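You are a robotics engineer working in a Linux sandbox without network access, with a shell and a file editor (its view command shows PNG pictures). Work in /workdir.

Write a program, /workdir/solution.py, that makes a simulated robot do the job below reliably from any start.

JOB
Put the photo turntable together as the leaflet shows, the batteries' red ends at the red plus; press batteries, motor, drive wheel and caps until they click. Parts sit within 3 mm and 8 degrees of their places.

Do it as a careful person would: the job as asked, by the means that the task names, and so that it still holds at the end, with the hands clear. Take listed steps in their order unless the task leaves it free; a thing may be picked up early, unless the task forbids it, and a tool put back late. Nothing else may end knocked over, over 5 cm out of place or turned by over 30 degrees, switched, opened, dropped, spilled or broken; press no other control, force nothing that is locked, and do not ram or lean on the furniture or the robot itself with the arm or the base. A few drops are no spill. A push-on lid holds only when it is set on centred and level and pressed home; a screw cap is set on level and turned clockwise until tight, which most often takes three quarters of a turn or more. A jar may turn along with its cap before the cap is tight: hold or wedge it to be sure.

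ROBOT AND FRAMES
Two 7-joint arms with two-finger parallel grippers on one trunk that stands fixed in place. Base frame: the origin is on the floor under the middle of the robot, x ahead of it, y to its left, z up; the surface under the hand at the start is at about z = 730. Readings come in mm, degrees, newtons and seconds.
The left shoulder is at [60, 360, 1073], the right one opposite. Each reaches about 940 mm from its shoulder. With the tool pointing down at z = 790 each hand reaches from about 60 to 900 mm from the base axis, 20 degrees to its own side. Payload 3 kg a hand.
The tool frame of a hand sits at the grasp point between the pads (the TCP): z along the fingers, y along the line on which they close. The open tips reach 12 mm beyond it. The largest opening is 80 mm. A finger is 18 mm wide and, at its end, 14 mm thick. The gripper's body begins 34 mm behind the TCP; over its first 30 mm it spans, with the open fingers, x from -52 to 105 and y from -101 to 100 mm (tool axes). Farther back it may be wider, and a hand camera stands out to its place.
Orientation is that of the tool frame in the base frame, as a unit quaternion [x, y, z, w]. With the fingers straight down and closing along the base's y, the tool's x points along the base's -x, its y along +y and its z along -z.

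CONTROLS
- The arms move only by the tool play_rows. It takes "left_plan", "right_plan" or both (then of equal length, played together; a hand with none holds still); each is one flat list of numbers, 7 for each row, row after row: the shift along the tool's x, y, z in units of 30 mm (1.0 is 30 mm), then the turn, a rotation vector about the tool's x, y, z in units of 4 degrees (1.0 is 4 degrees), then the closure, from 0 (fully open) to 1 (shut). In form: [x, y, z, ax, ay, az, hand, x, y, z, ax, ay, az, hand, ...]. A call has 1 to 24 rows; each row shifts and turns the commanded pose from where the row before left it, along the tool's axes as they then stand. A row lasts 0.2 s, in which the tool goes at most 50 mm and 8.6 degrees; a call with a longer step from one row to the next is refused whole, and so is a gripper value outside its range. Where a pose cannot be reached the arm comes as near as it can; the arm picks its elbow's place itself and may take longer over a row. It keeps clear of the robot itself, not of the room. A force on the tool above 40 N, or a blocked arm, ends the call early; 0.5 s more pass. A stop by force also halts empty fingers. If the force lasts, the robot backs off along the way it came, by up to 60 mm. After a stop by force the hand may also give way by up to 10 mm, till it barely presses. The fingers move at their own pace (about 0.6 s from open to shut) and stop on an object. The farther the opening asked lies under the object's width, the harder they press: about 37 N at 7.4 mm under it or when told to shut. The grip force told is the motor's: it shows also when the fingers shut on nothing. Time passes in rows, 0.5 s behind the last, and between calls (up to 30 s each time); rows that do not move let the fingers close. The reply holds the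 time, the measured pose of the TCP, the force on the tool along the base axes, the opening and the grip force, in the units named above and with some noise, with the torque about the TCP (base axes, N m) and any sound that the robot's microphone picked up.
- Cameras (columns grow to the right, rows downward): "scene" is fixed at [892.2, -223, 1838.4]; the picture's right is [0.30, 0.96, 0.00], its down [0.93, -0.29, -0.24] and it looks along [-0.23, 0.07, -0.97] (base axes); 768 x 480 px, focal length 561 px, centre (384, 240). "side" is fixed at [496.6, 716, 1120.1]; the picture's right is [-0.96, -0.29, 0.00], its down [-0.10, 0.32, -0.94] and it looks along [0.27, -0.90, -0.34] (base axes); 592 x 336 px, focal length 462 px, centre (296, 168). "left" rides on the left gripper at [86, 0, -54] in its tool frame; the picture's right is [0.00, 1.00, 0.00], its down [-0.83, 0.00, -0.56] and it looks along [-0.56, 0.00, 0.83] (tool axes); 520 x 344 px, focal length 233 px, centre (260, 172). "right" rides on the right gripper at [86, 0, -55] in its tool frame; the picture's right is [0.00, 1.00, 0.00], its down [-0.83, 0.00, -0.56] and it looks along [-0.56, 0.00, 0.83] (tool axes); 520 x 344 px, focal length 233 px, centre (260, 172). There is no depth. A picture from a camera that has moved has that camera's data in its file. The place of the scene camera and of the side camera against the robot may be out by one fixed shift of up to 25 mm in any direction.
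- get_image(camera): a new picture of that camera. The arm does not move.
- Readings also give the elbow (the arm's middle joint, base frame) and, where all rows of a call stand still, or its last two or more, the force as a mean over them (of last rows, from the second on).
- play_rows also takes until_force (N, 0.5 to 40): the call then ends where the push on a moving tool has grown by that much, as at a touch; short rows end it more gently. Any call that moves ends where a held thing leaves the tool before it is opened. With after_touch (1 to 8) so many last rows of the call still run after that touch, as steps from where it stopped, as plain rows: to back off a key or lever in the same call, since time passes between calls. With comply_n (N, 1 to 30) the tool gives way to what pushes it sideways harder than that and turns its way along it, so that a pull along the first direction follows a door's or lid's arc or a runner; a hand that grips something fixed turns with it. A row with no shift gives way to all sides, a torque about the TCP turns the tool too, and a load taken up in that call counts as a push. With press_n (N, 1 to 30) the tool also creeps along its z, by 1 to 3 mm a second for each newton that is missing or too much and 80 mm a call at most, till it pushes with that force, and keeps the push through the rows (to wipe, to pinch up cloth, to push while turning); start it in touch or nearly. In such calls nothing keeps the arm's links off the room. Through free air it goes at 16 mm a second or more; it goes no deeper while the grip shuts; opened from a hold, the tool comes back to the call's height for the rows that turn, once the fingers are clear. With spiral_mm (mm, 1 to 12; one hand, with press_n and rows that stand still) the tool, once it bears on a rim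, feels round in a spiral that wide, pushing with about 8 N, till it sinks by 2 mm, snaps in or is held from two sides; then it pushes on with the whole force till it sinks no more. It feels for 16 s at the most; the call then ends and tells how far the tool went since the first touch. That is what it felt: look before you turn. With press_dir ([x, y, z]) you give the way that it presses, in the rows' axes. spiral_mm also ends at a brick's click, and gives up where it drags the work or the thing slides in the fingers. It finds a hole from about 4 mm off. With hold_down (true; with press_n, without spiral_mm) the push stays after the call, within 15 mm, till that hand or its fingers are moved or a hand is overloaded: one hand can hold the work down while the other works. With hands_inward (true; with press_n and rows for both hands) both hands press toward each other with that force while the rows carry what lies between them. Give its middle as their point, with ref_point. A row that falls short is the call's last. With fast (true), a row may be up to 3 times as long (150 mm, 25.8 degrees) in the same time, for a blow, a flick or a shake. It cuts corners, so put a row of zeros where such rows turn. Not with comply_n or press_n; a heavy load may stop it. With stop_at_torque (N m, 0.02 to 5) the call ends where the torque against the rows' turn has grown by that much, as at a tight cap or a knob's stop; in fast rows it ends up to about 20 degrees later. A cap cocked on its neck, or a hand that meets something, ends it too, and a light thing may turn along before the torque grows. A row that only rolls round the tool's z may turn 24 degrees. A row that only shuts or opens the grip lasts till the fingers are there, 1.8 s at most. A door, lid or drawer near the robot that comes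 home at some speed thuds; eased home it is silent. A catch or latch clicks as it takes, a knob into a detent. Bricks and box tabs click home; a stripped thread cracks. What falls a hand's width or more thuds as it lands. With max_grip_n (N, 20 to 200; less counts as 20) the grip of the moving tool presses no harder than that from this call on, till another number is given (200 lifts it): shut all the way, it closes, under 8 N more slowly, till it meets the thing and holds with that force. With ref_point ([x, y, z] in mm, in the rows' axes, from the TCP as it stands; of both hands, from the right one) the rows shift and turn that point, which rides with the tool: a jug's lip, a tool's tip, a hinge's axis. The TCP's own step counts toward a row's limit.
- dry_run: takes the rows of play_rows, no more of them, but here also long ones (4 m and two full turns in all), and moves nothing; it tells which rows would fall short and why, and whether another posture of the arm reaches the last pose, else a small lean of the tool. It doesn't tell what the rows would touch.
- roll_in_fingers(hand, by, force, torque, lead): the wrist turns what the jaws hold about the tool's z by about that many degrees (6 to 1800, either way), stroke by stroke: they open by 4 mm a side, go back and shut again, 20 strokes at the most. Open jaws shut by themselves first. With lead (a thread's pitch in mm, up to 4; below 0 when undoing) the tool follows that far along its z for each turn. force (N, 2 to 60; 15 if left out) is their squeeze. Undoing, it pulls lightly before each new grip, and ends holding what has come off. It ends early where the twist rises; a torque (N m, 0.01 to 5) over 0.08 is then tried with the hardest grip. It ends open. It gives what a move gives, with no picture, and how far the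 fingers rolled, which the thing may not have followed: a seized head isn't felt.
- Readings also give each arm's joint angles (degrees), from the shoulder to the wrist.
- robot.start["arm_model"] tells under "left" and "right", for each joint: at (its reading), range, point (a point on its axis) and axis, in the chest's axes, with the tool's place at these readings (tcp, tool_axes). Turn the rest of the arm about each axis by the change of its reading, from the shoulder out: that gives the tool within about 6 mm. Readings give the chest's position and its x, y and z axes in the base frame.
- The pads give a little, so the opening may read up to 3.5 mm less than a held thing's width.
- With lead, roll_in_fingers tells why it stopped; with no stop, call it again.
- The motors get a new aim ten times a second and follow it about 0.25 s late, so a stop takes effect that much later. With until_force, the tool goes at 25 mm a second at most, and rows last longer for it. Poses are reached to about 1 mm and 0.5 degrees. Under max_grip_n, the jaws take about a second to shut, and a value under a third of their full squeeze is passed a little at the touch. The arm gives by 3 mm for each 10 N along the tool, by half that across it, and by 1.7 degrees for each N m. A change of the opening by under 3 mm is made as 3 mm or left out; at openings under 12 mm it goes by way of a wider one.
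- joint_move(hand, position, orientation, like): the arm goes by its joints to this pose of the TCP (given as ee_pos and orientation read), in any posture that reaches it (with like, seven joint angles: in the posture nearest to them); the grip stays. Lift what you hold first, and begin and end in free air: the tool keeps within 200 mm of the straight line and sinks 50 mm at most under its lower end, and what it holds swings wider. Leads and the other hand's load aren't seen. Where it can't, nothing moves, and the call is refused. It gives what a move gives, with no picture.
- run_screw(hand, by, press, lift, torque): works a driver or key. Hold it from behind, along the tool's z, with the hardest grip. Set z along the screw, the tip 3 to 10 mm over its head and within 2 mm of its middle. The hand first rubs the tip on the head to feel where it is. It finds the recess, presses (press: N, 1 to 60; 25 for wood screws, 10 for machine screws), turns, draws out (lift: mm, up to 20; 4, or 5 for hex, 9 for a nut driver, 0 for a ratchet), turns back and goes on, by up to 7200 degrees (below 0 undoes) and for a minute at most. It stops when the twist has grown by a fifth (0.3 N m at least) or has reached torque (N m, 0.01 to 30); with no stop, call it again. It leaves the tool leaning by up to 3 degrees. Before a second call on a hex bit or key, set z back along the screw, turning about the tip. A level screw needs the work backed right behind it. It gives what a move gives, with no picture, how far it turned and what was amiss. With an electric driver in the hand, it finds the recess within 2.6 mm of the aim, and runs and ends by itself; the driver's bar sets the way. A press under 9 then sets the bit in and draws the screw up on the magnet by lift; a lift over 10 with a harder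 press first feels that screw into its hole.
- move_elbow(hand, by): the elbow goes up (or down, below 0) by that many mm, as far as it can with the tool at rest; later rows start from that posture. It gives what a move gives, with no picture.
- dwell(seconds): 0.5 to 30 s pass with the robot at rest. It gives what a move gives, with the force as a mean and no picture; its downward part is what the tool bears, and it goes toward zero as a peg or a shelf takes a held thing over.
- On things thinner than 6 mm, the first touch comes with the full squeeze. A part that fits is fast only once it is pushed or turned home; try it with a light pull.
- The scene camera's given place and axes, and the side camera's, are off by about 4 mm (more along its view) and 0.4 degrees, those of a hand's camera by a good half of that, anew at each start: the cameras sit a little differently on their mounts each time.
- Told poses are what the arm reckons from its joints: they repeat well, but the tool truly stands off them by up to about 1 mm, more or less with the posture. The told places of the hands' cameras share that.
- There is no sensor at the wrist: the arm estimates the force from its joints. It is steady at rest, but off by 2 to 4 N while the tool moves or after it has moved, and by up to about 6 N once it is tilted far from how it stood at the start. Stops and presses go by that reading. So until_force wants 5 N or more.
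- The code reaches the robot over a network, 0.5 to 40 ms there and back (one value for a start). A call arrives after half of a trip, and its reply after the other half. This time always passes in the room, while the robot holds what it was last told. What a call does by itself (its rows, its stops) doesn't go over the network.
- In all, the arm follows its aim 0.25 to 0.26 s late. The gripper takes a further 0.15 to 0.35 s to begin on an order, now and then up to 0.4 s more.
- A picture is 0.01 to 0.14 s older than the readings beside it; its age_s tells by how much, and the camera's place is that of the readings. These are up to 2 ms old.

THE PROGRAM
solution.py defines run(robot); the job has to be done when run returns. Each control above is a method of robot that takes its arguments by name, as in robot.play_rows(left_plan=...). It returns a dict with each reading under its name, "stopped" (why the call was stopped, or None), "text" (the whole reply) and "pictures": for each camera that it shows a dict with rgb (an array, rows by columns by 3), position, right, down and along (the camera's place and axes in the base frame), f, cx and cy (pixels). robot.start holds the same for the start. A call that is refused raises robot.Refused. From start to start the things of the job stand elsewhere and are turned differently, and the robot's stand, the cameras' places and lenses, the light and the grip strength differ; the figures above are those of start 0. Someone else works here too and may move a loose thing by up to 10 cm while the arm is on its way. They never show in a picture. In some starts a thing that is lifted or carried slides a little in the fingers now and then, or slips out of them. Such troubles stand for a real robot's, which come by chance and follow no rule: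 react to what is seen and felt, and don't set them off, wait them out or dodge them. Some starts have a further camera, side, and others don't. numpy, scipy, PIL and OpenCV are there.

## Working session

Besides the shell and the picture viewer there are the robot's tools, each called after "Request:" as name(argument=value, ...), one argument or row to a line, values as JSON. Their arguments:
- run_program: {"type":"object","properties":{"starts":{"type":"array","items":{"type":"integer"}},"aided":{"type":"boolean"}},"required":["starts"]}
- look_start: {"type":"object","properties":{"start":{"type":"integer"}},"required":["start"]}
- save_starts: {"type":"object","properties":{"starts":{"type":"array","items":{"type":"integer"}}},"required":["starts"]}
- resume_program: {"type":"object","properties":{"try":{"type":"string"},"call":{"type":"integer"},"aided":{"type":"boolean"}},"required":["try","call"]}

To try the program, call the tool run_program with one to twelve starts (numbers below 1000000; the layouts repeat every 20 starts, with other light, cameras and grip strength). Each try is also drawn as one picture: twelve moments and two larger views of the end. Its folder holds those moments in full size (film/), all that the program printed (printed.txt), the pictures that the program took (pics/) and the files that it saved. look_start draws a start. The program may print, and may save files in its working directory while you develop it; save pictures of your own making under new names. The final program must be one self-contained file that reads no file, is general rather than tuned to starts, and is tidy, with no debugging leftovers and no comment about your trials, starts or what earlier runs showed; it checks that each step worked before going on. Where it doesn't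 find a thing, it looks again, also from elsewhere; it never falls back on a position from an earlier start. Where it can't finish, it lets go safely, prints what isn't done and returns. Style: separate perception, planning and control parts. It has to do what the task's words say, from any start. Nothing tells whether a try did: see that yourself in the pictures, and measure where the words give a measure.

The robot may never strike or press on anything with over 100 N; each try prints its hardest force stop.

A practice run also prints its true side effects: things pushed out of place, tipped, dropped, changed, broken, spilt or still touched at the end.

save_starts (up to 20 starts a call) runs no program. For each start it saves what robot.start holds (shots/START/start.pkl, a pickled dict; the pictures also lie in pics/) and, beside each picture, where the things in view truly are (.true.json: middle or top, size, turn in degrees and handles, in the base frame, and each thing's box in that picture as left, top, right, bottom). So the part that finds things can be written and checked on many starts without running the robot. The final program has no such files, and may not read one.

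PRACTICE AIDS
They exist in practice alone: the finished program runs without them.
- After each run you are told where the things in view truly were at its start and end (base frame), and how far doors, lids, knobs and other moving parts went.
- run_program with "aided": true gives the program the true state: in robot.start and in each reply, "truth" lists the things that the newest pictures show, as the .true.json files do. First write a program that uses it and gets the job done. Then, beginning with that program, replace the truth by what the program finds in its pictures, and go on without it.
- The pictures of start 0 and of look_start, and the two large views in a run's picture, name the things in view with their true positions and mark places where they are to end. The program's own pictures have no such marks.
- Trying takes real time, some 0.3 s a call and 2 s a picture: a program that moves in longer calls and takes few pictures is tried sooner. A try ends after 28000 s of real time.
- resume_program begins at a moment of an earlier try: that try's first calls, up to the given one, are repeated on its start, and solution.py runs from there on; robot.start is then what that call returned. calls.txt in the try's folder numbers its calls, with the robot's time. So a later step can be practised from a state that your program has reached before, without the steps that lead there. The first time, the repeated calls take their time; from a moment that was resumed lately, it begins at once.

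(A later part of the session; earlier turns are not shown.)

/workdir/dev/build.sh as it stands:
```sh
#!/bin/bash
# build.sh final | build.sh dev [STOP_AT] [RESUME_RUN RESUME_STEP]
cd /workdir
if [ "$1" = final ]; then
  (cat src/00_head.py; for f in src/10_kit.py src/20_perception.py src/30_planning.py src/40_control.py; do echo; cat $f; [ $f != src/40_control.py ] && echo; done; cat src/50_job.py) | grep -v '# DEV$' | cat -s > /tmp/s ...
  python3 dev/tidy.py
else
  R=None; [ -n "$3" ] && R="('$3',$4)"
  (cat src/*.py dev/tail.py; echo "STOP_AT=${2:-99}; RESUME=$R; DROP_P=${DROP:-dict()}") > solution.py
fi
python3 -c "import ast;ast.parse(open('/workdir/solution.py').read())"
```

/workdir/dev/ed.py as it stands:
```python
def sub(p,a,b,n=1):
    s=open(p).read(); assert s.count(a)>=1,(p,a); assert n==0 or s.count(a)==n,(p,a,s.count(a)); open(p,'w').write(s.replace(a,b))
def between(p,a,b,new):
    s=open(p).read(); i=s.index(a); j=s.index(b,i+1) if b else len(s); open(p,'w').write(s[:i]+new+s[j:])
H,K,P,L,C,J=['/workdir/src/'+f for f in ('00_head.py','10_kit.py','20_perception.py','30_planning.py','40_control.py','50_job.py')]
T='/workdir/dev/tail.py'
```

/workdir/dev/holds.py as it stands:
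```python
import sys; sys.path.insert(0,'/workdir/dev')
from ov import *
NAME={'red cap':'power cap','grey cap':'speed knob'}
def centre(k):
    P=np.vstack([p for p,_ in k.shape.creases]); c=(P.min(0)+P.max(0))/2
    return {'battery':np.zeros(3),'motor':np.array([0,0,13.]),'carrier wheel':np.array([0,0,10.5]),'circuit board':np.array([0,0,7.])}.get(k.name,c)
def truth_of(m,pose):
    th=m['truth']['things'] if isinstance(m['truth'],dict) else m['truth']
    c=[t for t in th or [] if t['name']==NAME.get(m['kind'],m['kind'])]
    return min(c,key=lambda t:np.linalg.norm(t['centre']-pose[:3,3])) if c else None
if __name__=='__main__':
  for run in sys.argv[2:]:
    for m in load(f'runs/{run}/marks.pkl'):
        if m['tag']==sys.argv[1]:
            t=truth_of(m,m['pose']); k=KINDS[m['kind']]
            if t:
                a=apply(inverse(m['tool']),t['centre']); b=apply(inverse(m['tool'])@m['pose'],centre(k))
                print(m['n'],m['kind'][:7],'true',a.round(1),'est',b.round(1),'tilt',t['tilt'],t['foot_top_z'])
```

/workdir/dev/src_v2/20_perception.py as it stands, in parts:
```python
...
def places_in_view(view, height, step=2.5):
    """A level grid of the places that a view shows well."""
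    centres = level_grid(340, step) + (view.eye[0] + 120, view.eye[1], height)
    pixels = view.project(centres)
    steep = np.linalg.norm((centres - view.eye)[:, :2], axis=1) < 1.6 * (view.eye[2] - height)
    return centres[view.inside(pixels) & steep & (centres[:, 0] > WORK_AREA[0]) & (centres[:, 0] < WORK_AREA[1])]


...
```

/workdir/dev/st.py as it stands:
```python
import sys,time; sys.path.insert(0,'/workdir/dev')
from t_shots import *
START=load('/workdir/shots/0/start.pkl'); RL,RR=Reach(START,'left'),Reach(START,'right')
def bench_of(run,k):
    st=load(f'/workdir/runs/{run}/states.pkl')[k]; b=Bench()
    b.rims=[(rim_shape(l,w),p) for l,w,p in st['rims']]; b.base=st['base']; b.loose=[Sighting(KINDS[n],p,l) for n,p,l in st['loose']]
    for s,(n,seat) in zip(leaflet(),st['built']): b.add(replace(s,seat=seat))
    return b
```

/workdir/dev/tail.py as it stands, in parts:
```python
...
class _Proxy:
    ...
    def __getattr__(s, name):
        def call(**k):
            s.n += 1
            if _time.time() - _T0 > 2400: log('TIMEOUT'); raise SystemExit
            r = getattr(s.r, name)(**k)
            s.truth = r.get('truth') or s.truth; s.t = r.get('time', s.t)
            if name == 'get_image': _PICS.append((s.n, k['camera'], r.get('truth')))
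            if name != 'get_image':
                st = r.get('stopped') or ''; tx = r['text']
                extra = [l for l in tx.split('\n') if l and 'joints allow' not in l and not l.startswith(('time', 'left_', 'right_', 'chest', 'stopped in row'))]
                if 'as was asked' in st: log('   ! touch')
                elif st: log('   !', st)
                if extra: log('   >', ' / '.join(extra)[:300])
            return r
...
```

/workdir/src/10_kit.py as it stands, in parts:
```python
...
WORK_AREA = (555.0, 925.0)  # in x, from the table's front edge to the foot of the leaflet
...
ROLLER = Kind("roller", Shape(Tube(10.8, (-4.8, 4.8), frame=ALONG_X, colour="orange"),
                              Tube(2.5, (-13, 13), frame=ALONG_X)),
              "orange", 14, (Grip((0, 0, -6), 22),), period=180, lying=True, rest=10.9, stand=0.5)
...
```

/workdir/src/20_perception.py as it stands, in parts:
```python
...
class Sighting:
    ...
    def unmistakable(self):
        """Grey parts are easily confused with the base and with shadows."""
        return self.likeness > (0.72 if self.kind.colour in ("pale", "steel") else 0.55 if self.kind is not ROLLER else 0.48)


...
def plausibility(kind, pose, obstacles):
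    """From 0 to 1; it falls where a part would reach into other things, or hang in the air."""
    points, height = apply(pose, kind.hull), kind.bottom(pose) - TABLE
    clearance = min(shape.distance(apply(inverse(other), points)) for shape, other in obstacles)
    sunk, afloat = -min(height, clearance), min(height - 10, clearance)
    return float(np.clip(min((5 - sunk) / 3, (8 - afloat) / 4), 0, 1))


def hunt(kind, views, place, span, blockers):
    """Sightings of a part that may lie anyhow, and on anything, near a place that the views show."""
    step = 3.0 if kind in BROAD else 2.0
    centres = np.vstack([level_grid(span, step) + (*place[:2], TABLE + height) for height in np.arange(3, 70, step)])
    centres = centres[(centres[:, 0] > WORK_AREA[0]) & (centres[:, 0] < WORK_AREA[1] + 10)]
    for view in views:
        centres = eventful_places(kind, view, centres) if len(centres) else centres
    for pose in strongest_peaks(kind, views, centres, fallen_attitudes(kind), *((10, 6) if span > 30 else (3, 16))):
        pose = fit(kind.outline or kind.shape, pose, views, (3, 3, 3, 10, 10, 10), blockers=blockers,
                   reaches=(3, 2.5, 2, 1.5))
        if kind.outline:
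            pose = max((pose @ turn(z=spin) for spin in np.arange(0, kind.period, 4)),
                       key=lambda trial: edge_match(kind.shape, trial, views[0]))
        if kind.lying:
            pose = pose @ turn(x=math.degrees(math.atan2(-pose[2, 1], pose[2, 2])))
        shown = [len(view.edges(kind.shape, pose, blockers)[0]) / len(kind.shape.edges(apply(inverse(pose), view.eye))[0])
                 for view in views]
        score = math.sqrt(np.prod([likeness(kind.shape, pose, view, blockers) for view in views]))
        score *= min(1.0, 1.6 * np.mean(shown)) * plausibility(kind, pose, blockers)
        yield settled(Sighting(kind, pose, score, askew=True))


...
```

```bash
cd /workdir && cat > /tmp/e.py <<'E'
exec(open('/workdir/dev/ed.py').read())
sub(P,'(0.72 if self.kind.colour in ("pale", "steel") else 0.55 if self.kind is not ROLLER else 0.48)','(0.65 if self.kind.colour in ("pale", "steel") else 0.5)')
sub(P,"sunk, afloat = -min(height, clearance), min(height - 10, clearance)","sunk, afloat = -min(height, clearance, WORK_AREA[1] - points[:, 0].max()), min(height - 10, clearance)")
sub(P,"(centres[:, 0] < WORK_AREA[1] + 10)]","(centres[:, 0] < WORK_AREA[1])]")
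sub(T,"_T0 > 2400","_T0 > 2100")
E
python3 /tmp/e.py; python3 dev/hunts.py run 62 67 72 92; DROP="{'*':0.22,'motor':0.4,'brass bush':0.3,'red cap':0.3,'grey cap':0.3,'centre cap':0.3,'roller':0.12}" dev/build.sh dev
```

```text
72 306 thrust bearing 14 - good 0.00 t0 bad 0.51 [837. 140. 763.] 3s
{}
```

Request:
run_program(
  starts=[312,313,314,315,316,317,318,319,323,326,327,328],
  aided=true,
)

```text
start 312: the program ran to its end; ended at 859 s after 596 calls; force stops 0; side effects: none; picture: runs/025_start312/film.png
truly, at the start (base frame, mm): turntable base middle [779.0, -250.0, 759.0], turned -90.0 degrees; roller middle [653.0, -406.0, 747.0], turned -90.0 degrees; roller middle [654.0, -458.0, 747.0], turned -90.0 degrees; roller middle [654.0, -510.0, 747.0], turned -90.0 degrees; roller middle [654.0, -562.0, 747.0], turned -90.0 degrees; roller middle [655.0, -614.0, 747.0], turned -90.0 degrees; roller middle [655.0, -666.0, 747.0], turned -90.0 degrees; circuit board middle [688.0, -5.0, 742.0], turned -91.0 degrees; brass bush middle [725.0, -410.0, 746.0], turned -90.0 degrees; thrust bearing middle [725.0, -475.0, 744.0], turned -90.0 degrees; carrier wheel middle [816.0, -614.0, 745.0], turned -112.0 degrees; platter ring middle [823.0, 102.0, 749.0], turned -91.0 degrees; battery middle [689.0, 150.0, 742.0], turned -91.0 degrees; battery middle [688.0, 70.0, 742.0], turned -91.0 degrees; motor middle [790.0, -410.0, 748.0], turned -90.0 degrees; drive wheel middle [790.0, -475.0, 739.0], turned -90.0 degrees
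truly, at the end (base frame, mm): turntable base middle [744.0, -250.0, 759.0], turned -91.0 degrees; roller middle [766.0, -180.0, 759.0], turned -91.0 degrees; roller middle [826.0, -287.0, 759.0], turned 150.0 degrees; roller middle [763.0, -322.0, 759.0], turned -91.0 degrees; roller middle [702.0, -285.0, 759.0], turned -151.0 degrees; roller middle [703.0, -214.0, 759.0], turned 149.0 degrees; roller middle [827.0, -215.0, 759.0], turned -151.0 degrees; circuit board middle [766.0, -212.0, 752.0], turned -91.0 degrees; brass bush middle [765.0, -250.0, 753.0], turned -46.0 degrees; thrust bearing middle [765.0, -250.0, 767.0], turned -1.0 degrees; carrier wheel middle [765.0, -250.0, 772.0], turned -91.0 degrees; platter ring middle [765.0, -250.0, 785.0], turned -108.0 degrees; battery middle [733.0, -250.0, 753.0], turned -91.0 degrees; battery middle [797.0, -251.0, 753.0], turned -91.0 degrees; motor middle [764.0, -286.0, 755.0], turned 7.0 degrees; drive wheel middle [764.0, -286.0, 765.0], turned -1.0 degrees
The turntable is put together.

start 313: the program ran to its end; ended at 1050 s after 823 calls; force stops 0; side effects: turn button is still touched; picture: runs/025_start313/film.png
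truly, at the start (base frame, mm): turntable base middle [785.0, -200.0, 759.0], turned -90.0 degrees; roller middle [637.0, -371.0, 747.0], turned -86.0 degrees; roller middle [641.0, -423.0, 747.0], turned -86.0 degrees; roller middle [644.0, -475.0, 747.0], turned -86.0 degrees; roller middle [648.0, -526.0, 747.0], turned -86.0 degrees; roller middle [652.0, -578.0, 747.0], turned -86.0 degrees; roller middle [655.0, -630.0, 747.0], turned -86.0 degrees; circuit board middle [698.0, 51.0, 742.0], turned -91.0 degrees; brass bush middle [709.0, -371.0, 746.0], turned -86.0 degrees; thrust bearing middle [713.0, -436.0, 744.0], turned -86.0 degrees; carrier wheel middle [824.0, -571.0, 745.0], turned -90.0 degrees; platter ring middle [833.0, 159.0, 749.0], turned -91.0 degrees; battery middle [699.0, 206.0, 742.0], turned -91.0 degrees; battery middle [698.0, 126.0, 742.0], turned -91.0 degrees; motor middle [773.0, -366.0, 748.0], turned -86.0 degrees; drive wheel middle [775.0, -455.0, 739.0], turned -105.0 degrees
truly, at the end (base frame, mm): turntable base middle [731.0, -197.0, 759.0], turned -88.0 degrees; roller middle [749.0, -125.0, 759.0], turned -88.0 degrees; roller middle [813.0, -229.0, 759.0], turned 152.0 degrees; roller middle [811.0, -159.0, 759.0], turned -148.0 degrees; roller middle [688.0, -163.0, 759.0], turned 152.0 degrees; roller middle [691.0, -234.0, 759.0], turned -148.0 degrees; roller middle [753.0, -266.0, 759.0], turned -88.0 degrees; circuit board middle [750.0, -159.0, 752.0], turned -88.0 degrees; brass bush middle [751.0, -196.0, 753.0], turned -39.0 degrees; thrust bearing middle [751.0, -196.0, 767.0], turned 6.0 degrees; carrier wheel middle [824.0, -571.0, 745.0], turned -90.0 degrees; platter ring middle [833.0, 159.0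, 749.0], turned -91.0 degrees; battery middle [720.0, -197.0, 753.0], turned -89.0 degrees; battery middle [784.0, -195.0, 753.0], turned -89.0 degrees; motor middle [753.0, -232.0, 755.0], turned -84.0 degrees; drive wheel middle [753.0, -232.0, 765.0], turned -59.0 degrees

start 314: the program ran to its end; ended at 1038 s after 657 calls; force stops 0; side effects: turn cap is still touched; picture: runs/025_start314/film.png
truly, at the start (base frame, mm): turntable base middle [785.0, -200.0, 759.0], turned -90.0 degrees; roller middle [659.0, -358.0, 747.0], turned -88.0 degrees; roller middle [661.0, -410.0, 747.0], turned -88.0 degrees; roller middle [663.0, -461.0, 747.0], turned -88.0 degrees; roller middle [665.0, -513.0, 747.0], turned -88.0 degrees; roller middle [667.0, -565.0, 747.0], turned -88.0 degrees; roller middle [669.0, -617.0, 747.0], turned -88.0 degrees; circuit board middle [687.0, 43.0, 742.0], turned -92.0 degrees; brass bush middle [731.0, -360.0, 746.0], turned -88.0 degrees; thrust bearing middle [733.0, -425.0, 744.0], turned -88.0 degrees; carrier wheel middle [834.0, -582.0, 745.0], turned 19.0 degrees; platter ring middle [824.0, 148.0, 749.0], turned -92.0 degrees; battery middle [691.0, 198.0, 742.0], turned -92.0 degrees; battery middle [688.0, 118.0, 742.0], turned -92.0 degrees; motor middle [796.0, -357.0, 748.0], turned -88.0 degrees; drive wheel middle [798.0, -422.0, 739.0], turned -88.0 degrees
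truly, at the end (base frame, mm): turntable base middle [731.0, -202.0, 759.0], turned -92.0 degrees; roller middle [750.0, -274.0, 759.0], turned -92.0 degrees; roller middle [754.0, -132.0, 759.0], turned -92.0 degrees; roller middle [814.0, -169.0, 759.0], turned -152.0 degrees; roller middle [689.0, -236.0, 759.0], turned -152.0 degrees; circuit board middle [753.0, -164.0, 752.0], turned -92.0 degrees; brass bush middle [751.0, -202.0, 753.0], turned -45.0 degrees; thrust bearing middle [752.0, -203.0, 767.0], turned 0.0 degrees; carrier wheel middle [752.0, -202.0, 772.0], turned 28.0 degrees; platter ring middle [753.0, -202.0, 785.0], turned -110.0 degrees; battery middle [720.0, -201.0, 753.0], turned -92.0 degrees; battery middle [784.0, -203.0, 753.0], turned -91.0 degrees; motor middle [750.0, -238.0, 755.0], turned -44.0 degrees; drive wheel middle [750.0, -238.0, 765.0], turned 1.0 degrees; centre cap middle [753.0, -200.0, 792.0], turned 32.0 degrees; speed knob middle [640.0, -179.0, 749.0], turned -94.0 degrees

start 315: the program ran to its end; ended at 1139 s after 733 calls; force stops 0; side effects: none; picture: runs/025_start315/film.png
truly, at the start (base frame, mm): turntable base middle [785.0, -200.0, 759.0], turned -90.0 degrees; roller middle [669.0, -348.0, 747.0], turned -94.0 degrees; roller middle [665.0, -400.0, 747.0], turned -94.0 degrees; roller middle [661.0, -452.0, 747.0], turned -94.0 degrees; roller middle [658.0, -504.0, 747.0], turned -94.0 degrees; roller middle [654.0, -556.0, 747.0], turned -94.0 degrees; roller middle [651.0, -608.0, 747.0], turned -94.0 degrees; circuit board middle [683.0, 46.0, 742.0], turned -94.0 degrees; brass bush middle [739.0, -358.0, 746.0], turned -94.0 degrees; thrust bearing middle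 [735.0, -423.0, 744.0], turned -94.0 degrees; carrier wheel middle [815.0, -582.0, 745.0], turned 22.0 degrees; platter ring middle [843.0, 135.0, 749.0], turned 89.0 degrees; battery middle [692.0, 201.0, 742.0], turned -94.0 degrees; battery middle [686.0, 121.0, 742.0], turned -94.0 degrees; motor middle [804.0, -363.0, 748.0], turned -94.0 degrees; drive wheel middle [800.0, -428.0, 739.0], turned -94.0 degrees
truly, at the end (base frame, mm): turntable base middle [733.0, -200.0, 759.0], turned -91.0 degrees; roller middle [815.0, -238.0, 759.0], turned -32.0 degrees; roller middle [752.0, -271.0, 759.0], turned 89.0 degrees; roller middle [754.0, -131.0, 759.0], turned -91.0 degrees; roller middle [815.0, -167.0, 759.0], turned -152.0 degrees; roller middle [690.0, -236.0, 759.0], turned -151.0 degrees; roller middle [692.0, -164.0, 759.0], turned 150.0 degrees; circuit board middle [754.0, -163.0, 752.0], turned -92.0 degrees; brass bush middle [753.0, -201.0, 753.0], turned -50.0 degrees; thrust bearing middle [754.0, -201.0, 767.0], turned 11.0 degrees; carrier wheel middle [754.0, -201.0, 772.0], turned 29.0 degrees; platter ring middle [754.0, -201.0, 785.0], turned 29.0 degrees; battery middle [722.0, -200.0, 753.0], turned -92.0 degrees; battery middle [785.0, -202.0, 753.0], turned -91.0 degrees; motor middle [753.0, -237.0, 755.0], turned -96.0 degrees; drive wheel middle [753.0, -237.0, 765.0], turned -5.0 degrees

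start 316: the program ran to its end; ended at 989 s after 665 calls; force stops 0; side effects: none; picture: runs/025_start316/film.png
truly, at the start (base frame, mm): turntable base middle [782.0, -197.0, 759.0], turned -90.0 degrees; roller middle [652.0, -360.0, 747.0], turned -86.0 degrees; roller middle [656.0, -411.0, 747.0], turned -86.0 degrees; roller middle [659.0, -463.0, 747.0], turned -86.0 degrees; roller middle [663.0, -515.0, 747.0], turned -86.0 degrees; roller middle [667.0, -567.0, 747.0], turned -86.0 degrees; roller middle [671.0, -619.0, 747.0], turned -86.0 degrees; circuit board middle [670.0, 40.0, 742.0], turned -90.0 degrees; brass bush middle [724.0, -359.0, 746.0], turned -86.0 degrees; thrust bearing middle [728.0, -424.0, 744.0], turned -86.0 degrees; carrier wheel middle [838.0, -582.0, 745.0], turned -45.0 degrees; platter ring middle [842.0, 156.0, 749.0], turned -42.0 degrees; battery middle [668.0, 195.0, 742.0], turned -90.0 degrees; battery middle [668.0, 115.0, 742.0], turned -90.0 degrees; motor middle [788.0, -355.0, 748.0], turned -86.0 degrees; drive wheel middle [793.0, -420.0, 739.0], turned -86.0 degrees
truly, at the end (base frame, mm): turntable base middle [728.0, -197.0, 759.0], turned -90.0 degrees; roller middle [748.0, -268.0, 759.0], turned -90.0 degrees; roller middle [748.0, -125.0, 759.0], turned -89.0 degrees; roller middle [810.0, -161.0, 759.0], turned -150.0 degrees; roller middle [810.0, -232.0, 759.0], turned 151.0 degrees; roller middle [687.0, -232.0, 759.0], turned -149.0 degrees; roller middle [686.0, -162.0, 759.0], turned 151.0 degrees; circuit board middle [749.0, -159.0, 752.0], turned -90.0 degrees; brass bush middle [749.0, -197.0, 753.0], turned -39.0 degrees; thrust bearing middle [749.0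, -197.0, 767.0], turned 5.0 degrees; carrier wheel middle [748.0, -197.0, 772.0], turned 30.0 degrees; platter ring middle [749.0, -197.0, 785.0], turned -56.0 degrees; battery middle [780.0, -197.0, 753.0], turned -90.0 degrees; battery middle [717.0, -197.0, 753.0], turned -89.0 degrees; motor middle [749.0, -233.0, 755.0], turned -87.0 degrees; drive wheel middle [749.0, -233.0, 765.0], turned 16.0 degrees
The turntable is put together.

start 317: the program ran to its end; ended at 990 s after 545 calls; force stops 0; side effects: turn tray b is still touched; picture: runs/025_start317/film.png
truly, at the start (base frame, mm): turntable base middle [790.0, -255.0, 759.0], turned -87.0 degrees; roller middle [669.0, -405.0, 747.0], turned -90.0 degrees; roller middle [669.0, -457.0, 747.0], turned -90.0 degrees; roller middle [669.0, -509.0, 747.0], turned -90.0 degrees; roller middle [669.0, -561.0, 747.0], turned -90.0 degrees; roller middle [669.0, -613.0, 747.0], turned -90.0 degrees; roller middle [669.0, -665.0, 747.0], turned -90.0 degrees; circuit board middle [681.0, 3.0, 742.0], turned -93.0 degrees; brass bush middle [740.0, -410.0, 746.0], turned -90.0 degrees; thrust bearing middle [740.0, -475.0, 744.0], turned -90.0 degrees; carrier wheel middle [805.0, -603.0, 745.0], turned -90.0 degrees; platter ring middle [820.0, 105.0, 749.0], turned -93.0 degrees; battery middle [688.0, 157.0, 742.0], turned -93.0 degrees; battery middle [684.0, 78.0, 742.0], turned -93.0 degrees; motor middle [805.0, -410.0, 748.0], turned -90.0 degrees; drive wheel middle [854.0, -475.0, 739.0], turned 127.0 degrees
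truly, at the end (base frame, mm): turntable base middle [745.0, -254.0, 759.0], turned -86.0 degrees; roller middle [759.0, -182.0, 759.0], turned -86.0 degrees; roller middle [824.0, -213.0, 759.0], turned -146.0 degrees; roller middle [828.0, -283.0, 759.0], turned 154.0 degrees; roller middle [669.0, -561.0, 747.0], turned -90.0 degrees; roller middle [770.0, -323.0, 759.0], turned -85.0 degrees; roller middle [677.0, -477.0, 746.0], turned 55.0 degrees; circuit board middle [763.0, -215.0, 752.0], turned -85.0 degrees; brass bush middle [740.0, -410.0, 746.0], turned -90.0 degrees; thrust bearing middle [740.0, -475.0, 744.0], turned -90.0 degrees; carrier wheel middle [805.0, -603.0, 745.0], turned -90.0 degrees; platter ring middle [820.0, 104.0, 749.0], turned -93.0 degrees; battery middle [734.0, -255.0, 753.0], turned -86.0 degrees; battery middle [798.0, -250.0, 753.0], turned -85.0 degrees; motor middle [768.0, -289.0, 755.0], turned -82.0 degrees; drive wheel middle [768.0, -289.0, 765.0], turned 176.0 degrees
SKIP roller the fingers met something beside the roller

start 318: the program ran to its end; ended at 1107 s after 714 calls; force stops 0; side effects: none; picture: runs/025_start318/film.png
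truly, at the start (base frame, mm): turntable base middle [785.0, -200.0, 759.0], turned -90.0 degrees; roller middle [669.0, -355.0, 747.0], turned -90.0 degrees; roller middle [669.0, -407.0, 747.0], turned -90.0 degrees; roller middle [669.0, -459.0, 747.0], turned -90.0 degrees; roller middle [669.0, -511.0, 747.0], turned -90.0 degrees; roller middle [669.0, -563.0, 747.0], turned -90.0 degrees; roller middle [669.0, -615.0, 747.0], turned -90.0 degrees; circuit board middle [670.0, 40.0, 742.0], turned -90.0 degrees; brass bush middle [740.0, -360.0, 746.0], turned -90.0 degrees; thrust bearing middle [740.0, -425.0, 744.0], turned -90.0 degrees; carrier wheel middle [805.0, -553.0, 745.0], turned -90.0 degrees; platter ring middle [793.0, 117.0, 748.0], turned 86.0 degrees; battery middle [668.0, 195.0, 742.0], turned -90.0 degrees; battery middle [668.0, 115.0, 742.0], turned -90.0 degrees; motor middle [805.0, -360.0, 748.0], turned -90.0 degrees; drive wheel middle [805.0, -425.0, 739.0], turned -90.0 degrees
truly, at the end (base frame, mm): turntable base middle [733.0, -199.0, 759.0], turned -90.0 degrees; roller middle [753.0, -128.0, 759.0], turned -90.0 degrees; roller middle [753.0, -270.0, 759.0], turned -90.0 degrees; roller middle [815.0, -165.0, 759.0], turned -150.0 degrees; roller middle [815.0, -235.0, 759.0], turned 150.0 degrees; roller middle [692.0, -235.0, 759.0], turned -150.0 degrees; roller middle [692.0, -164.0, 759.0], turned 151.0 degrees; circuit board middle [753.0, -161.0, 752.0], turned -90.0 degrees; brass bush middle [753.0, -200.0, 753.0], turned -42.0 degrees; thrust bearing middle [754.0, -199.0, 767.0], turned -2.0 degrees; carrier wheel middle [753.0, -199.0, 772.0], turned -90.0 degrees; platter ring middle [753.0, -200.0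, 785.0], turned 87.0 degrees; battery middle [721.0, -199.0, 753.0], turned -90.0 degrees; battery middle [785.0, -200.0, 753.0], turned -90.0 degrees; motor middle [753.0, -236.0, 755.0], turned 8.0 degrees; drive wheel middle [753.0, -236.0, 765.0], turned 0.0 degrees

start 319: the program ran to its end; ended at 746 s after 534 calls; force stops 0; side effects: none; picture: runs/025_start319/film.png
truly, at the start (base frame, mm): turntable base middle [790.0, -205.0, 759.0], turned -91.0 degrees; roller middle [669.0, -355.0, 747.0], turned -90.0 degrees; roller middle [669.0, -407.0, 747.0], turned -90.0 degrees; roller middle [669.0, -459.0, 747.0], turned -90.0 degrees; roller middle [669.0, -511.0, 747.0], turned -90.0 degrees; roller middle [669.0, -563.0, 747.0], turned -90.0 degrees; roller middle [669.0, -615.0, 747.0], turned -90.0 degrees; circuit board middle [670.0, 40.0, 742.0], turned -90.0 degrees; brass bush middle [740.0, -360.0, 746.0], turned -90.0 degrees; thrust bearing middle [740.0, -425.0, 744.0], turned -90.0 degrees; carrier wheel middle [805.0, -553.0, 745.0], turned -90.0 degrees; platter ring middle [834.0, 157.0, 749.0], turned 163.0 degrees; battery middle [668.0, 195.0, 742.0], turned -90.0 degrees; battery middle [668.0, 115.0, 742.0], turned -90.0 degrees; motor middle [805.0, -360.0, 748.0], turned -90.0 degrees; drive wheel middle [805.0, -425.0, 739.0], turned -90.0 degrees
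truly, at the end (base frame, mm): turntable base middle [731.0, -200.0, 759.0], turned -90.0 degrees; roller middle [752.0, -271.0, 759.0], turned -89.0 degrees; roller middle [813.0, -235.0, 759.0], turned 150.0 degrees; roller middle [813.0, -164.0, 759.0], turned -150.0 degrees; roller middle [690.0, -165.0, 759.0], turned 150.0 degrees; roller middle [690.0, -235.0, 759.0], turned -150.0 degrees; circuit board middle [751.0, -162.0, 752.0], turned -90.0 degrees; brass bush middle [752.0, -199.0, 753.0], turned -135.0 degrees; thrust bearing middle [752.0, -199.0, 767.0], turned 1.0 degrees; carrier wheel middle [751.0, -200.0, 772.0], turned -90.0 degrees; platter ring middle [752.0, -199.0, 785.0], turned 149.0 degrees; battery middle [720.0, -200.0, 753.0], turned -90.0 degrees; battery middle [784.0, -200.0, 753.0], turned -90.0 degrees; motor middle [752.0, -236.0, 755.0], turned -90.0 degrees; drive wheel middle [752.0, -236.0, 765.0], turned -24.0 degrees; centre cap middle [751.0, -200.0, 789.0], turned -104.0 degrees
The turntable is put together.

start 323: the program ran to its end; ended at 904 s after 389 calls; force stops 0; side effects: none; picture: runs/025_start323/film.png
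truly, at the start (base frame, mm): turntable base middle [785.0, -200.0, 759.0], turned -90.0 degrees; roller middle [672.0, -351.0, 747.0], turned -91.0 degrees; roller middle [672.0, -403.0, 747.0], turned -91.0 degrees; roller middle [671.0, -455.0, 747.0], turned -91.0 degrees; roller middle [670.0, -507.0, 747.0], turned -91.0 degrees; roller middle [669.0, -559.0, 747.0], turned -91.0 degrees; roller middle [668.0, -611.0, 747.0], turned -91.0 degrees; circuit board middle [675.0, 57.0, 742.0], turned -92.0 degrees; brass bush middle [744.0, -357.0, 746.0], turned -91.0 degrees; thrust bearing middle [743.0, -422.0, 744.0], turned -91.0 degrees; carrier wheel middle [838.0, -588.0, 745.0], turned -133.0 degrees; platter ring middle [811.0, 162.0, 749.0], turned -92.0 degrees; battery middle [679.0, 212.0, 742.0], turned -92.0 degrees; battery middle [676.0, 132.0, 742.0], turned -92.0 degrees; motor middle [809.0, -358.0, 748.0], turned -91.0 degrees; drive wheel middle [808.0, -423.0, 739.0], turned -91.0 degrees
truly, at the end (base frame, mm): turntable base middle [727.0, -201.0, 759.0], turned -90.0 degrees; roller middle [672.0, -351.0, 747.0], turned -91.0 degrees; roller middle [672.0, -403.0, 747.0], turned -91.0 degrees; roller middle [671.0, -455.0, 747.0], turned -91.0 degrees; roller middle [670.0, -507.0, 747.0], turned -91.0 degrees; roller middle [669.0, -559.0, 747.0], turned -91.0 degrees; roller middle [668.0, -611.0, 747.0], turned -91.0 degrees; circuit board middle [689.0, -23.0, 742.0], turned 49.0 degrees; brass bush middle [744.0, -357.0, 746.0], turned -91.0 degrees; thrust bearing middle [743.0, -422.0, 744.0], turned -91.0 degrees; carrier wheel middle [838.0, -588.0, 745.0], turned -133.0 degrees; platter ring middle [812.0, 162.0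, 749.0], turned -92.0 degrees; battery middle [716.0, -201.0, 753.0], turned -90.0 degrees; battery middle [780.0, -201.0, 753.0], turned -90.0 degrees; motor middle [748.0, -237.0, 755.0], turned -91.0 degrees; drive wheel middle [808.0, -423.0, 739.0], turned -91.0 degrees
SKIP circuit board the fingers did not close on the circuit board

start 326: the program ran to its end; ended at 710 s after 514 calls; force stops 0; side effects: none; picture: runs/025_start326/film.png
truly, at the start (base frame, mm): turntable base middle [785.0, -200.0, 759.0], turned -90.0 degrees; roller middle [669.0, -355.0, 747.0], turned -90.0 degrees; roller middle [669.0, -407.0, 747.0], turned -90.0 degrees; roller middle [669.0, -459.0, 747.0], turned -90.0 degrees; roller middle [669.0, -511.0, 747.0], turned -90.0 degrees; roller middle [669.0, -563.0, 747.0], turned -90.0 degrees; roller middle [669.0, -615.0, 747.0], turned -90.0 degrees; circuit board middle [688.0, 48.0, 742.0], turned -93.0 degrees; brass bush middle [740.0, -360.0, 746.0], turned -90.0 degrees; thrust bearing middle [740.0, -425.0, 744.0], turned -90.0 degrees; carrier wheel middle [805.0, -553.0, 745.0], turned -90.0 degrees; platter ring middle [826.0, 152.0, 749.0], turned -93.0 degrees; battery middle [694.0, 203.0, 742.0], turned -93.0 degrees; battery middle [690.0, 123.0, 742.0], turned -93.0 degrees; motor middle [805.0, -360.0, 748.0], turned -90.0 degrees; drive wheel middle [805.0, -425.0, 739.0], turned -90.0 degrees
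truly, at the end (base frame, mm): turntable base middle [734.0, -202.0, 759.0], turned -92.0 degrees; roller middle [752.0, -274.0, 759.0], turned -91.0 degrees; roller middle [757.0, -131.0, 759.0], turned -92.0 degrees; roller middle [814.0, -240.0, 759.0], turned 148.0 degrees; roller middle [817.0, -169.0, 759.0], turned -152.0 degrees; roller middle [692.0, -236.0, 759.0], turned -152.0 degrees; roller middle [694.0, -165.0, 759.0], turned 148.0 degrees; circuit board middle [755.0, -164.0, 752.0], turned -92.0 degrees; brass bush middle [755.0, -202.0, 753.0], turned -48.0 degrees; thrust bearing middle [754.0, -202.0, 767.0], turned -1.0 degrees; carrier wheel middle [754.0, -202.0, 772.0], turned -92.0 degrees; platter ring middle [754.0, -202.0, 785.0], turned -94.0 degrees; battery middle [723.0, -201.0, 753.0], turned -91.0 degrees; battery middle [786.0, -203.0, 753.0], turned -92.0 degrees; motor middle [753.0, -238.0, 755.0], turned -92.0 degrees; drive wheel middle [753.0, -238.0, 765.0], turned -1.0 degrees
The turntable is put together.

start 327: the program ran to its end; ended at 1106 s after 695 calls; force stops 0; side effects: turn platter is still touched; picture: runs/025_start327/film.png
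truly, at the start (base frame, mm): turntable base middle [785.0, -200.0, 759.0], turned -90.0 degrees; roller middle [669.0, -355.0, 747.0], turned -90.0 degrees; roller middle [669.0, -407.0, 747.0], turned -90.0 degrees; roller middle [669.0, -459.0, 747.0], turned -90.0 degrees; roller middle [669.0, -511.0, 747.0], turned -90.0 degrees; roller middle [669.0, -563.0, 747.0], turned -90.0 degrees; roller middle [669.0, -615.0, 747.0], turned -90.0 degrees; circuit board middle [695.0, 35.0, 742.0], turned -87.0 degrees; brass bush middle [740.0, -360.0, 746.0], turned -90.0 degrees; thrust bearing middle [740.0, -425.0, 744.0], turned -90.0 degrees; carrier wheel middle [829.0, -577.0, 745.0], turned -179.0 degrees; platter ring middle [822.0, 152.0, 749.0], turned -87.0 degrees; battery middle [685.0, 190.0, 742.0], turned -87.0 degrees; battery middle [689.0, 110.0, 742.0], turned -87.0 degrees; motor middle [805.0, -360.0, 748.0], turned -90.0 degrees; drive wheel middle [839.0, -423.0, 739.0], turned -166.0 degrees
truly, at the end (base frame, mm): turntable base middle [730.0, -197.0, 759.0], turned -88.0 degrees; roller middle [748.0, -125.0, 759.0], turned -88.0 degrees; roller middle [689.0, -233.0, 759.0], turned -149.0 degrees; circuit board middle [749.0, -158.0, 752.0], turned -88.0 degrees; brass bush middle [750.0, -196.0, 753.0], turned -110.0 degrees; thrust bearing middle [751.0, -196.0, 767.0], turned 2.0 degrees; carrier wheel middle [750.0, -197.0, 772.0], turned 152.0 degrees; platter ring middle [751.0, -196.0, 798.0], turned -92.0 degrees; battery middle [718.0, -197.0, 753.0], turned -88.0 degrees; battery middle [782.0, -195.0, 753.0], turned -88.0 degrees; motor middle [751.0, -232.0, 755.0], turned -79.0 degrees; drive wheel middle [751.0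, -232.0, 765.0], turned -67.0 degrees; centre cap middle [862.0, -11.0, 739.0], turned -87.0 degrees; speed knob middle [638.0, -180.0, 749.0], turned -85.0 degrees; power cap middle [639.0, -221.0, 749.0], turned -85.0 degrees; roller tray middle [766.0, -485.0, 741.0], turned -90.0 degrees

start 328: the program ran to its end; ended at 729 s after 281 calls; force stops 0; side effects: turn base is still touched; picture: runs/025_start328/film.png
truly, at the start (base frame, mm): turntable base middle [778.0, -256.0, 759.0], turned -92.0 degrees; roller middle [630.0, -419.0, 747.0], turned -86.0 degrees; roller middle [634.0, -471.0, 747.0], turned -86.0 degrees; roller middle [637.0, -523.0, 747.0], turned -86.0 degrees; roller middle [640.0, -575.0, 747.0], turned -86.0 degrees; roller middle [644.0, -627.0, 747.0], turned -86.0 degrees; roller middle [647.0, -679.0, 747.0], turned -86.0 degrees; circuit board middle [686.0, -12.0, 742.0], turned -87.0 degrees; brass bush middle [702.0, -420.0, 746.0], turned -86.0 degrees; thrust bearing middle [706.0, -485.0, 744.0], turned -86.0 degrees; carrier wheel middle [757.0, -618.0, 745.0], turned -177.0 degrees; platter ring middle [813.0, 105.0, 749.0], turned -87.0 degrees; battery middle [676.0, 143.0, 742.0], turned -87.0 degrees; battery middle [681.0, 63.0, 742.0], turned -87.0 degrees; motor middle [767.0, -416.0, 748.0], turned -86.0 degrees; drive wheel middle [810.0, -483.0, 739.0], turned 134.0 degrees
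truly, at the end (base frame, mm): turntable base middle [738.0, -245.0, 759.0], turned -94.0 degrees; roller middle [630.0, -419.0, 747.0], turned -86.0 degrees; roller middle [634.0, -471.0, 747.0], turned -86.0 degrees; roller middle [637.0, -523.0, 747.0], turned -86.0 degrees; roller middle [640.0, -575.0, 747.0], turned -86.0 degrees; roller middle [644.0, -627.0, 747.0], turned -86.0 degrees; roller middle [647.0, -679.0, 747.0], turned -86.0 degrees; circuit board middle [686.0, -12.0, 742.0], turned -87.0 degrees; brass bush middle [702.0, -420.0, 746.0], turned -86.0 degrees; thrust bearing middle [706.0, -485.0, 744.0], turned -86.0 degrees; carrier wheel middle [757.0, -618.0, 745.0], turned -177.0 degrees; platter ring middle [813.0, 105.0, 749.0], turned -87.0 degrees; battery middle [729.0, -202.0, 749.0], turned -134.0 degrees; battery middle [791.0, -249.0, 753.0], turned -94.0 degrees; motor middle [767.0, -416.0, 748.0], turned -86.0 degrees; drive wheel middle [810.0, -483.0, 739.0], turned 134.0 degrees
SKIP battery the fingers met something beside the battery
```

```bash
cd /workdir; wc -l src/*; python3 dev/inj.py 025
```

```text
  144 src/00_head.py
  346 src/10_kit.py
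  631 src/20_perception.py
  271 src/30_planning.py
  152 src/40_control.py
  413 src/50_job.py
 1957 total
## 025_start312 === step 17 centre cap t 788.80 real 1546 (0 51 18 81 - ['The turntable is put together.']
2 motor 102 off [ 18 -32] z743 tilt0 err 0.8 t0  
3 circuit 149 off [-10  30] z742 tilt0 err 0.5 t0  
5 roller 214 off [-138  -99] z747 tilt15 err 254.2 t0 s 
13 red 435   
## 025_start313 === step 13 red cap t 581.10 real 921 (-7 52 25 85 -26  ['T']
4 drive 165 off [  2 -26] z739 tilt0 err 1.1 t0  
8 roller 272 off [ -7 -28] z746 tilt15 err 0.8 t0 s 
13 red 425  IsIIIIIII 
## 025_start314 === step 17 centre cap t 707.10 real 1319 (0 52 22 81 - ['T']
2 motor 123 off [-23  51] z755 tilt98 err 1.7 t95 s 
17 centre 529  ccccc 
## 025_start315 === step 17 centre cap t 1109.30 real 2043 (-12 48 24 8 ['T']
0 battery 58 off [-2  0] z759 tilt22 err 1.3 t0  
1 battery 77  LC 
4 drive 218 off [0 0] z766 tilt0 err 0.3 t3  
6 roller 273 off [ 48 108] z759 tilt15 err 224.9 t47 s 
8 roller 374 off [62 34] z759 tilt15 err 131.1 t47 Mss 
12 thrust 559 off [1 0] z767 tilt0 err 0.8 t10  
13 red 601   
## 025_start316 === step 17 centre cap t 917.00 real 1732 (6 50 16 82 - ['The turntable is put together.']
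2 motor 108  W 
4 drive 178 off [  8 -32] z739 tilt0 err 0.5 t0  
8 roller 284 off [ 5 -5] z746 tilt61 err 1.0 t0 Ms 
10 roller 380  W 
14 grey 535   
## 025_start317 === step 9 roller t 465.90 real 760 (-24 57 34 84 -36 5 ['SKIP roller the fingers met something beside the roller']
1 battery 66  W 
2 motor 137 off [1 8] z748 tilt0 err 0.9 t0 S 
9 roller 324 off [-2 34] z746 tilt46 err 1.4 t0 MMGMMGGMMGM SKIP
## 025_start318 === step 17 centre cap t 1003.20 real 1890 (6 45 2 90 - ['T']
2 motor 122 off [  4 -12] z748 tilt0 err 0.3 t0 G 
6 roller 250 off [-1 -1] z759 tilt15 err 0.9 t0  
7 roller 276 off [ -8 -19] z741 tilt22 err 1.0 t0 GW 
10 roller 439 off [67 60] z759 tilt15 err 144.9 t47 Ws 
14 grey 571   
17 centre 684   
## 025_start319 === step 17 centre cap t 674.40 real 1229 (0 45 10 90 - ['The turntable is put together.']
1 battery 100 off [ 0 45] z742 tilt62 err 0.2 t0  
4 drive 187 off [ 10 -31] z743 tilt19 err 0.9 t21  
## 025_start323 === step 3 circuit board t 202.10 real 244 (-12 54 26 8 ['SKIP circuit board the fingers did not close on the circuit']
3 circuit 145 off [-16  12] z742 tilt176 err 11.5 t2 CCCCGCCCCGC SKIP
## 025_start326 === step 17 centre cap t 638.10 real 1157 (1 45 8 90 -8 ['The turntable is put together.']
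15 carrier 394 off [  5 -53] z761 tilt17 err 0.4 t17  
## 025_start327 === step 16 platter ring t 863.40 real 1618 (11 46 3 90 ['T']
0 battery 58 off [-35  80] z742 tilt147 err 0.3 t0  
1 battery 140 off [-3  2] z737 tilt13 err 0.6 t0 LW 
3 circuit 241 off [-1  7] z742 tilt0 err 0.4 t0  
10 roller 395  W 
11 brass 441 off [-26 -44] z753 tilt180 err 1.0 t3 SsS 
16 platter 652 off [ -3 162] z767 tilt17 err 0.5 t17 S 
## 025_start328 === step 1 battery t 151.70 real 186 (-7 76 35 44 -32 8 ['SKIP battery the fingers met something beside the battery']
0 battery 44  L 
1 battery 101 off [ 5 27] z749 tilt10 err 2.0 t0 MMGMCMMGMGM SKIP
```

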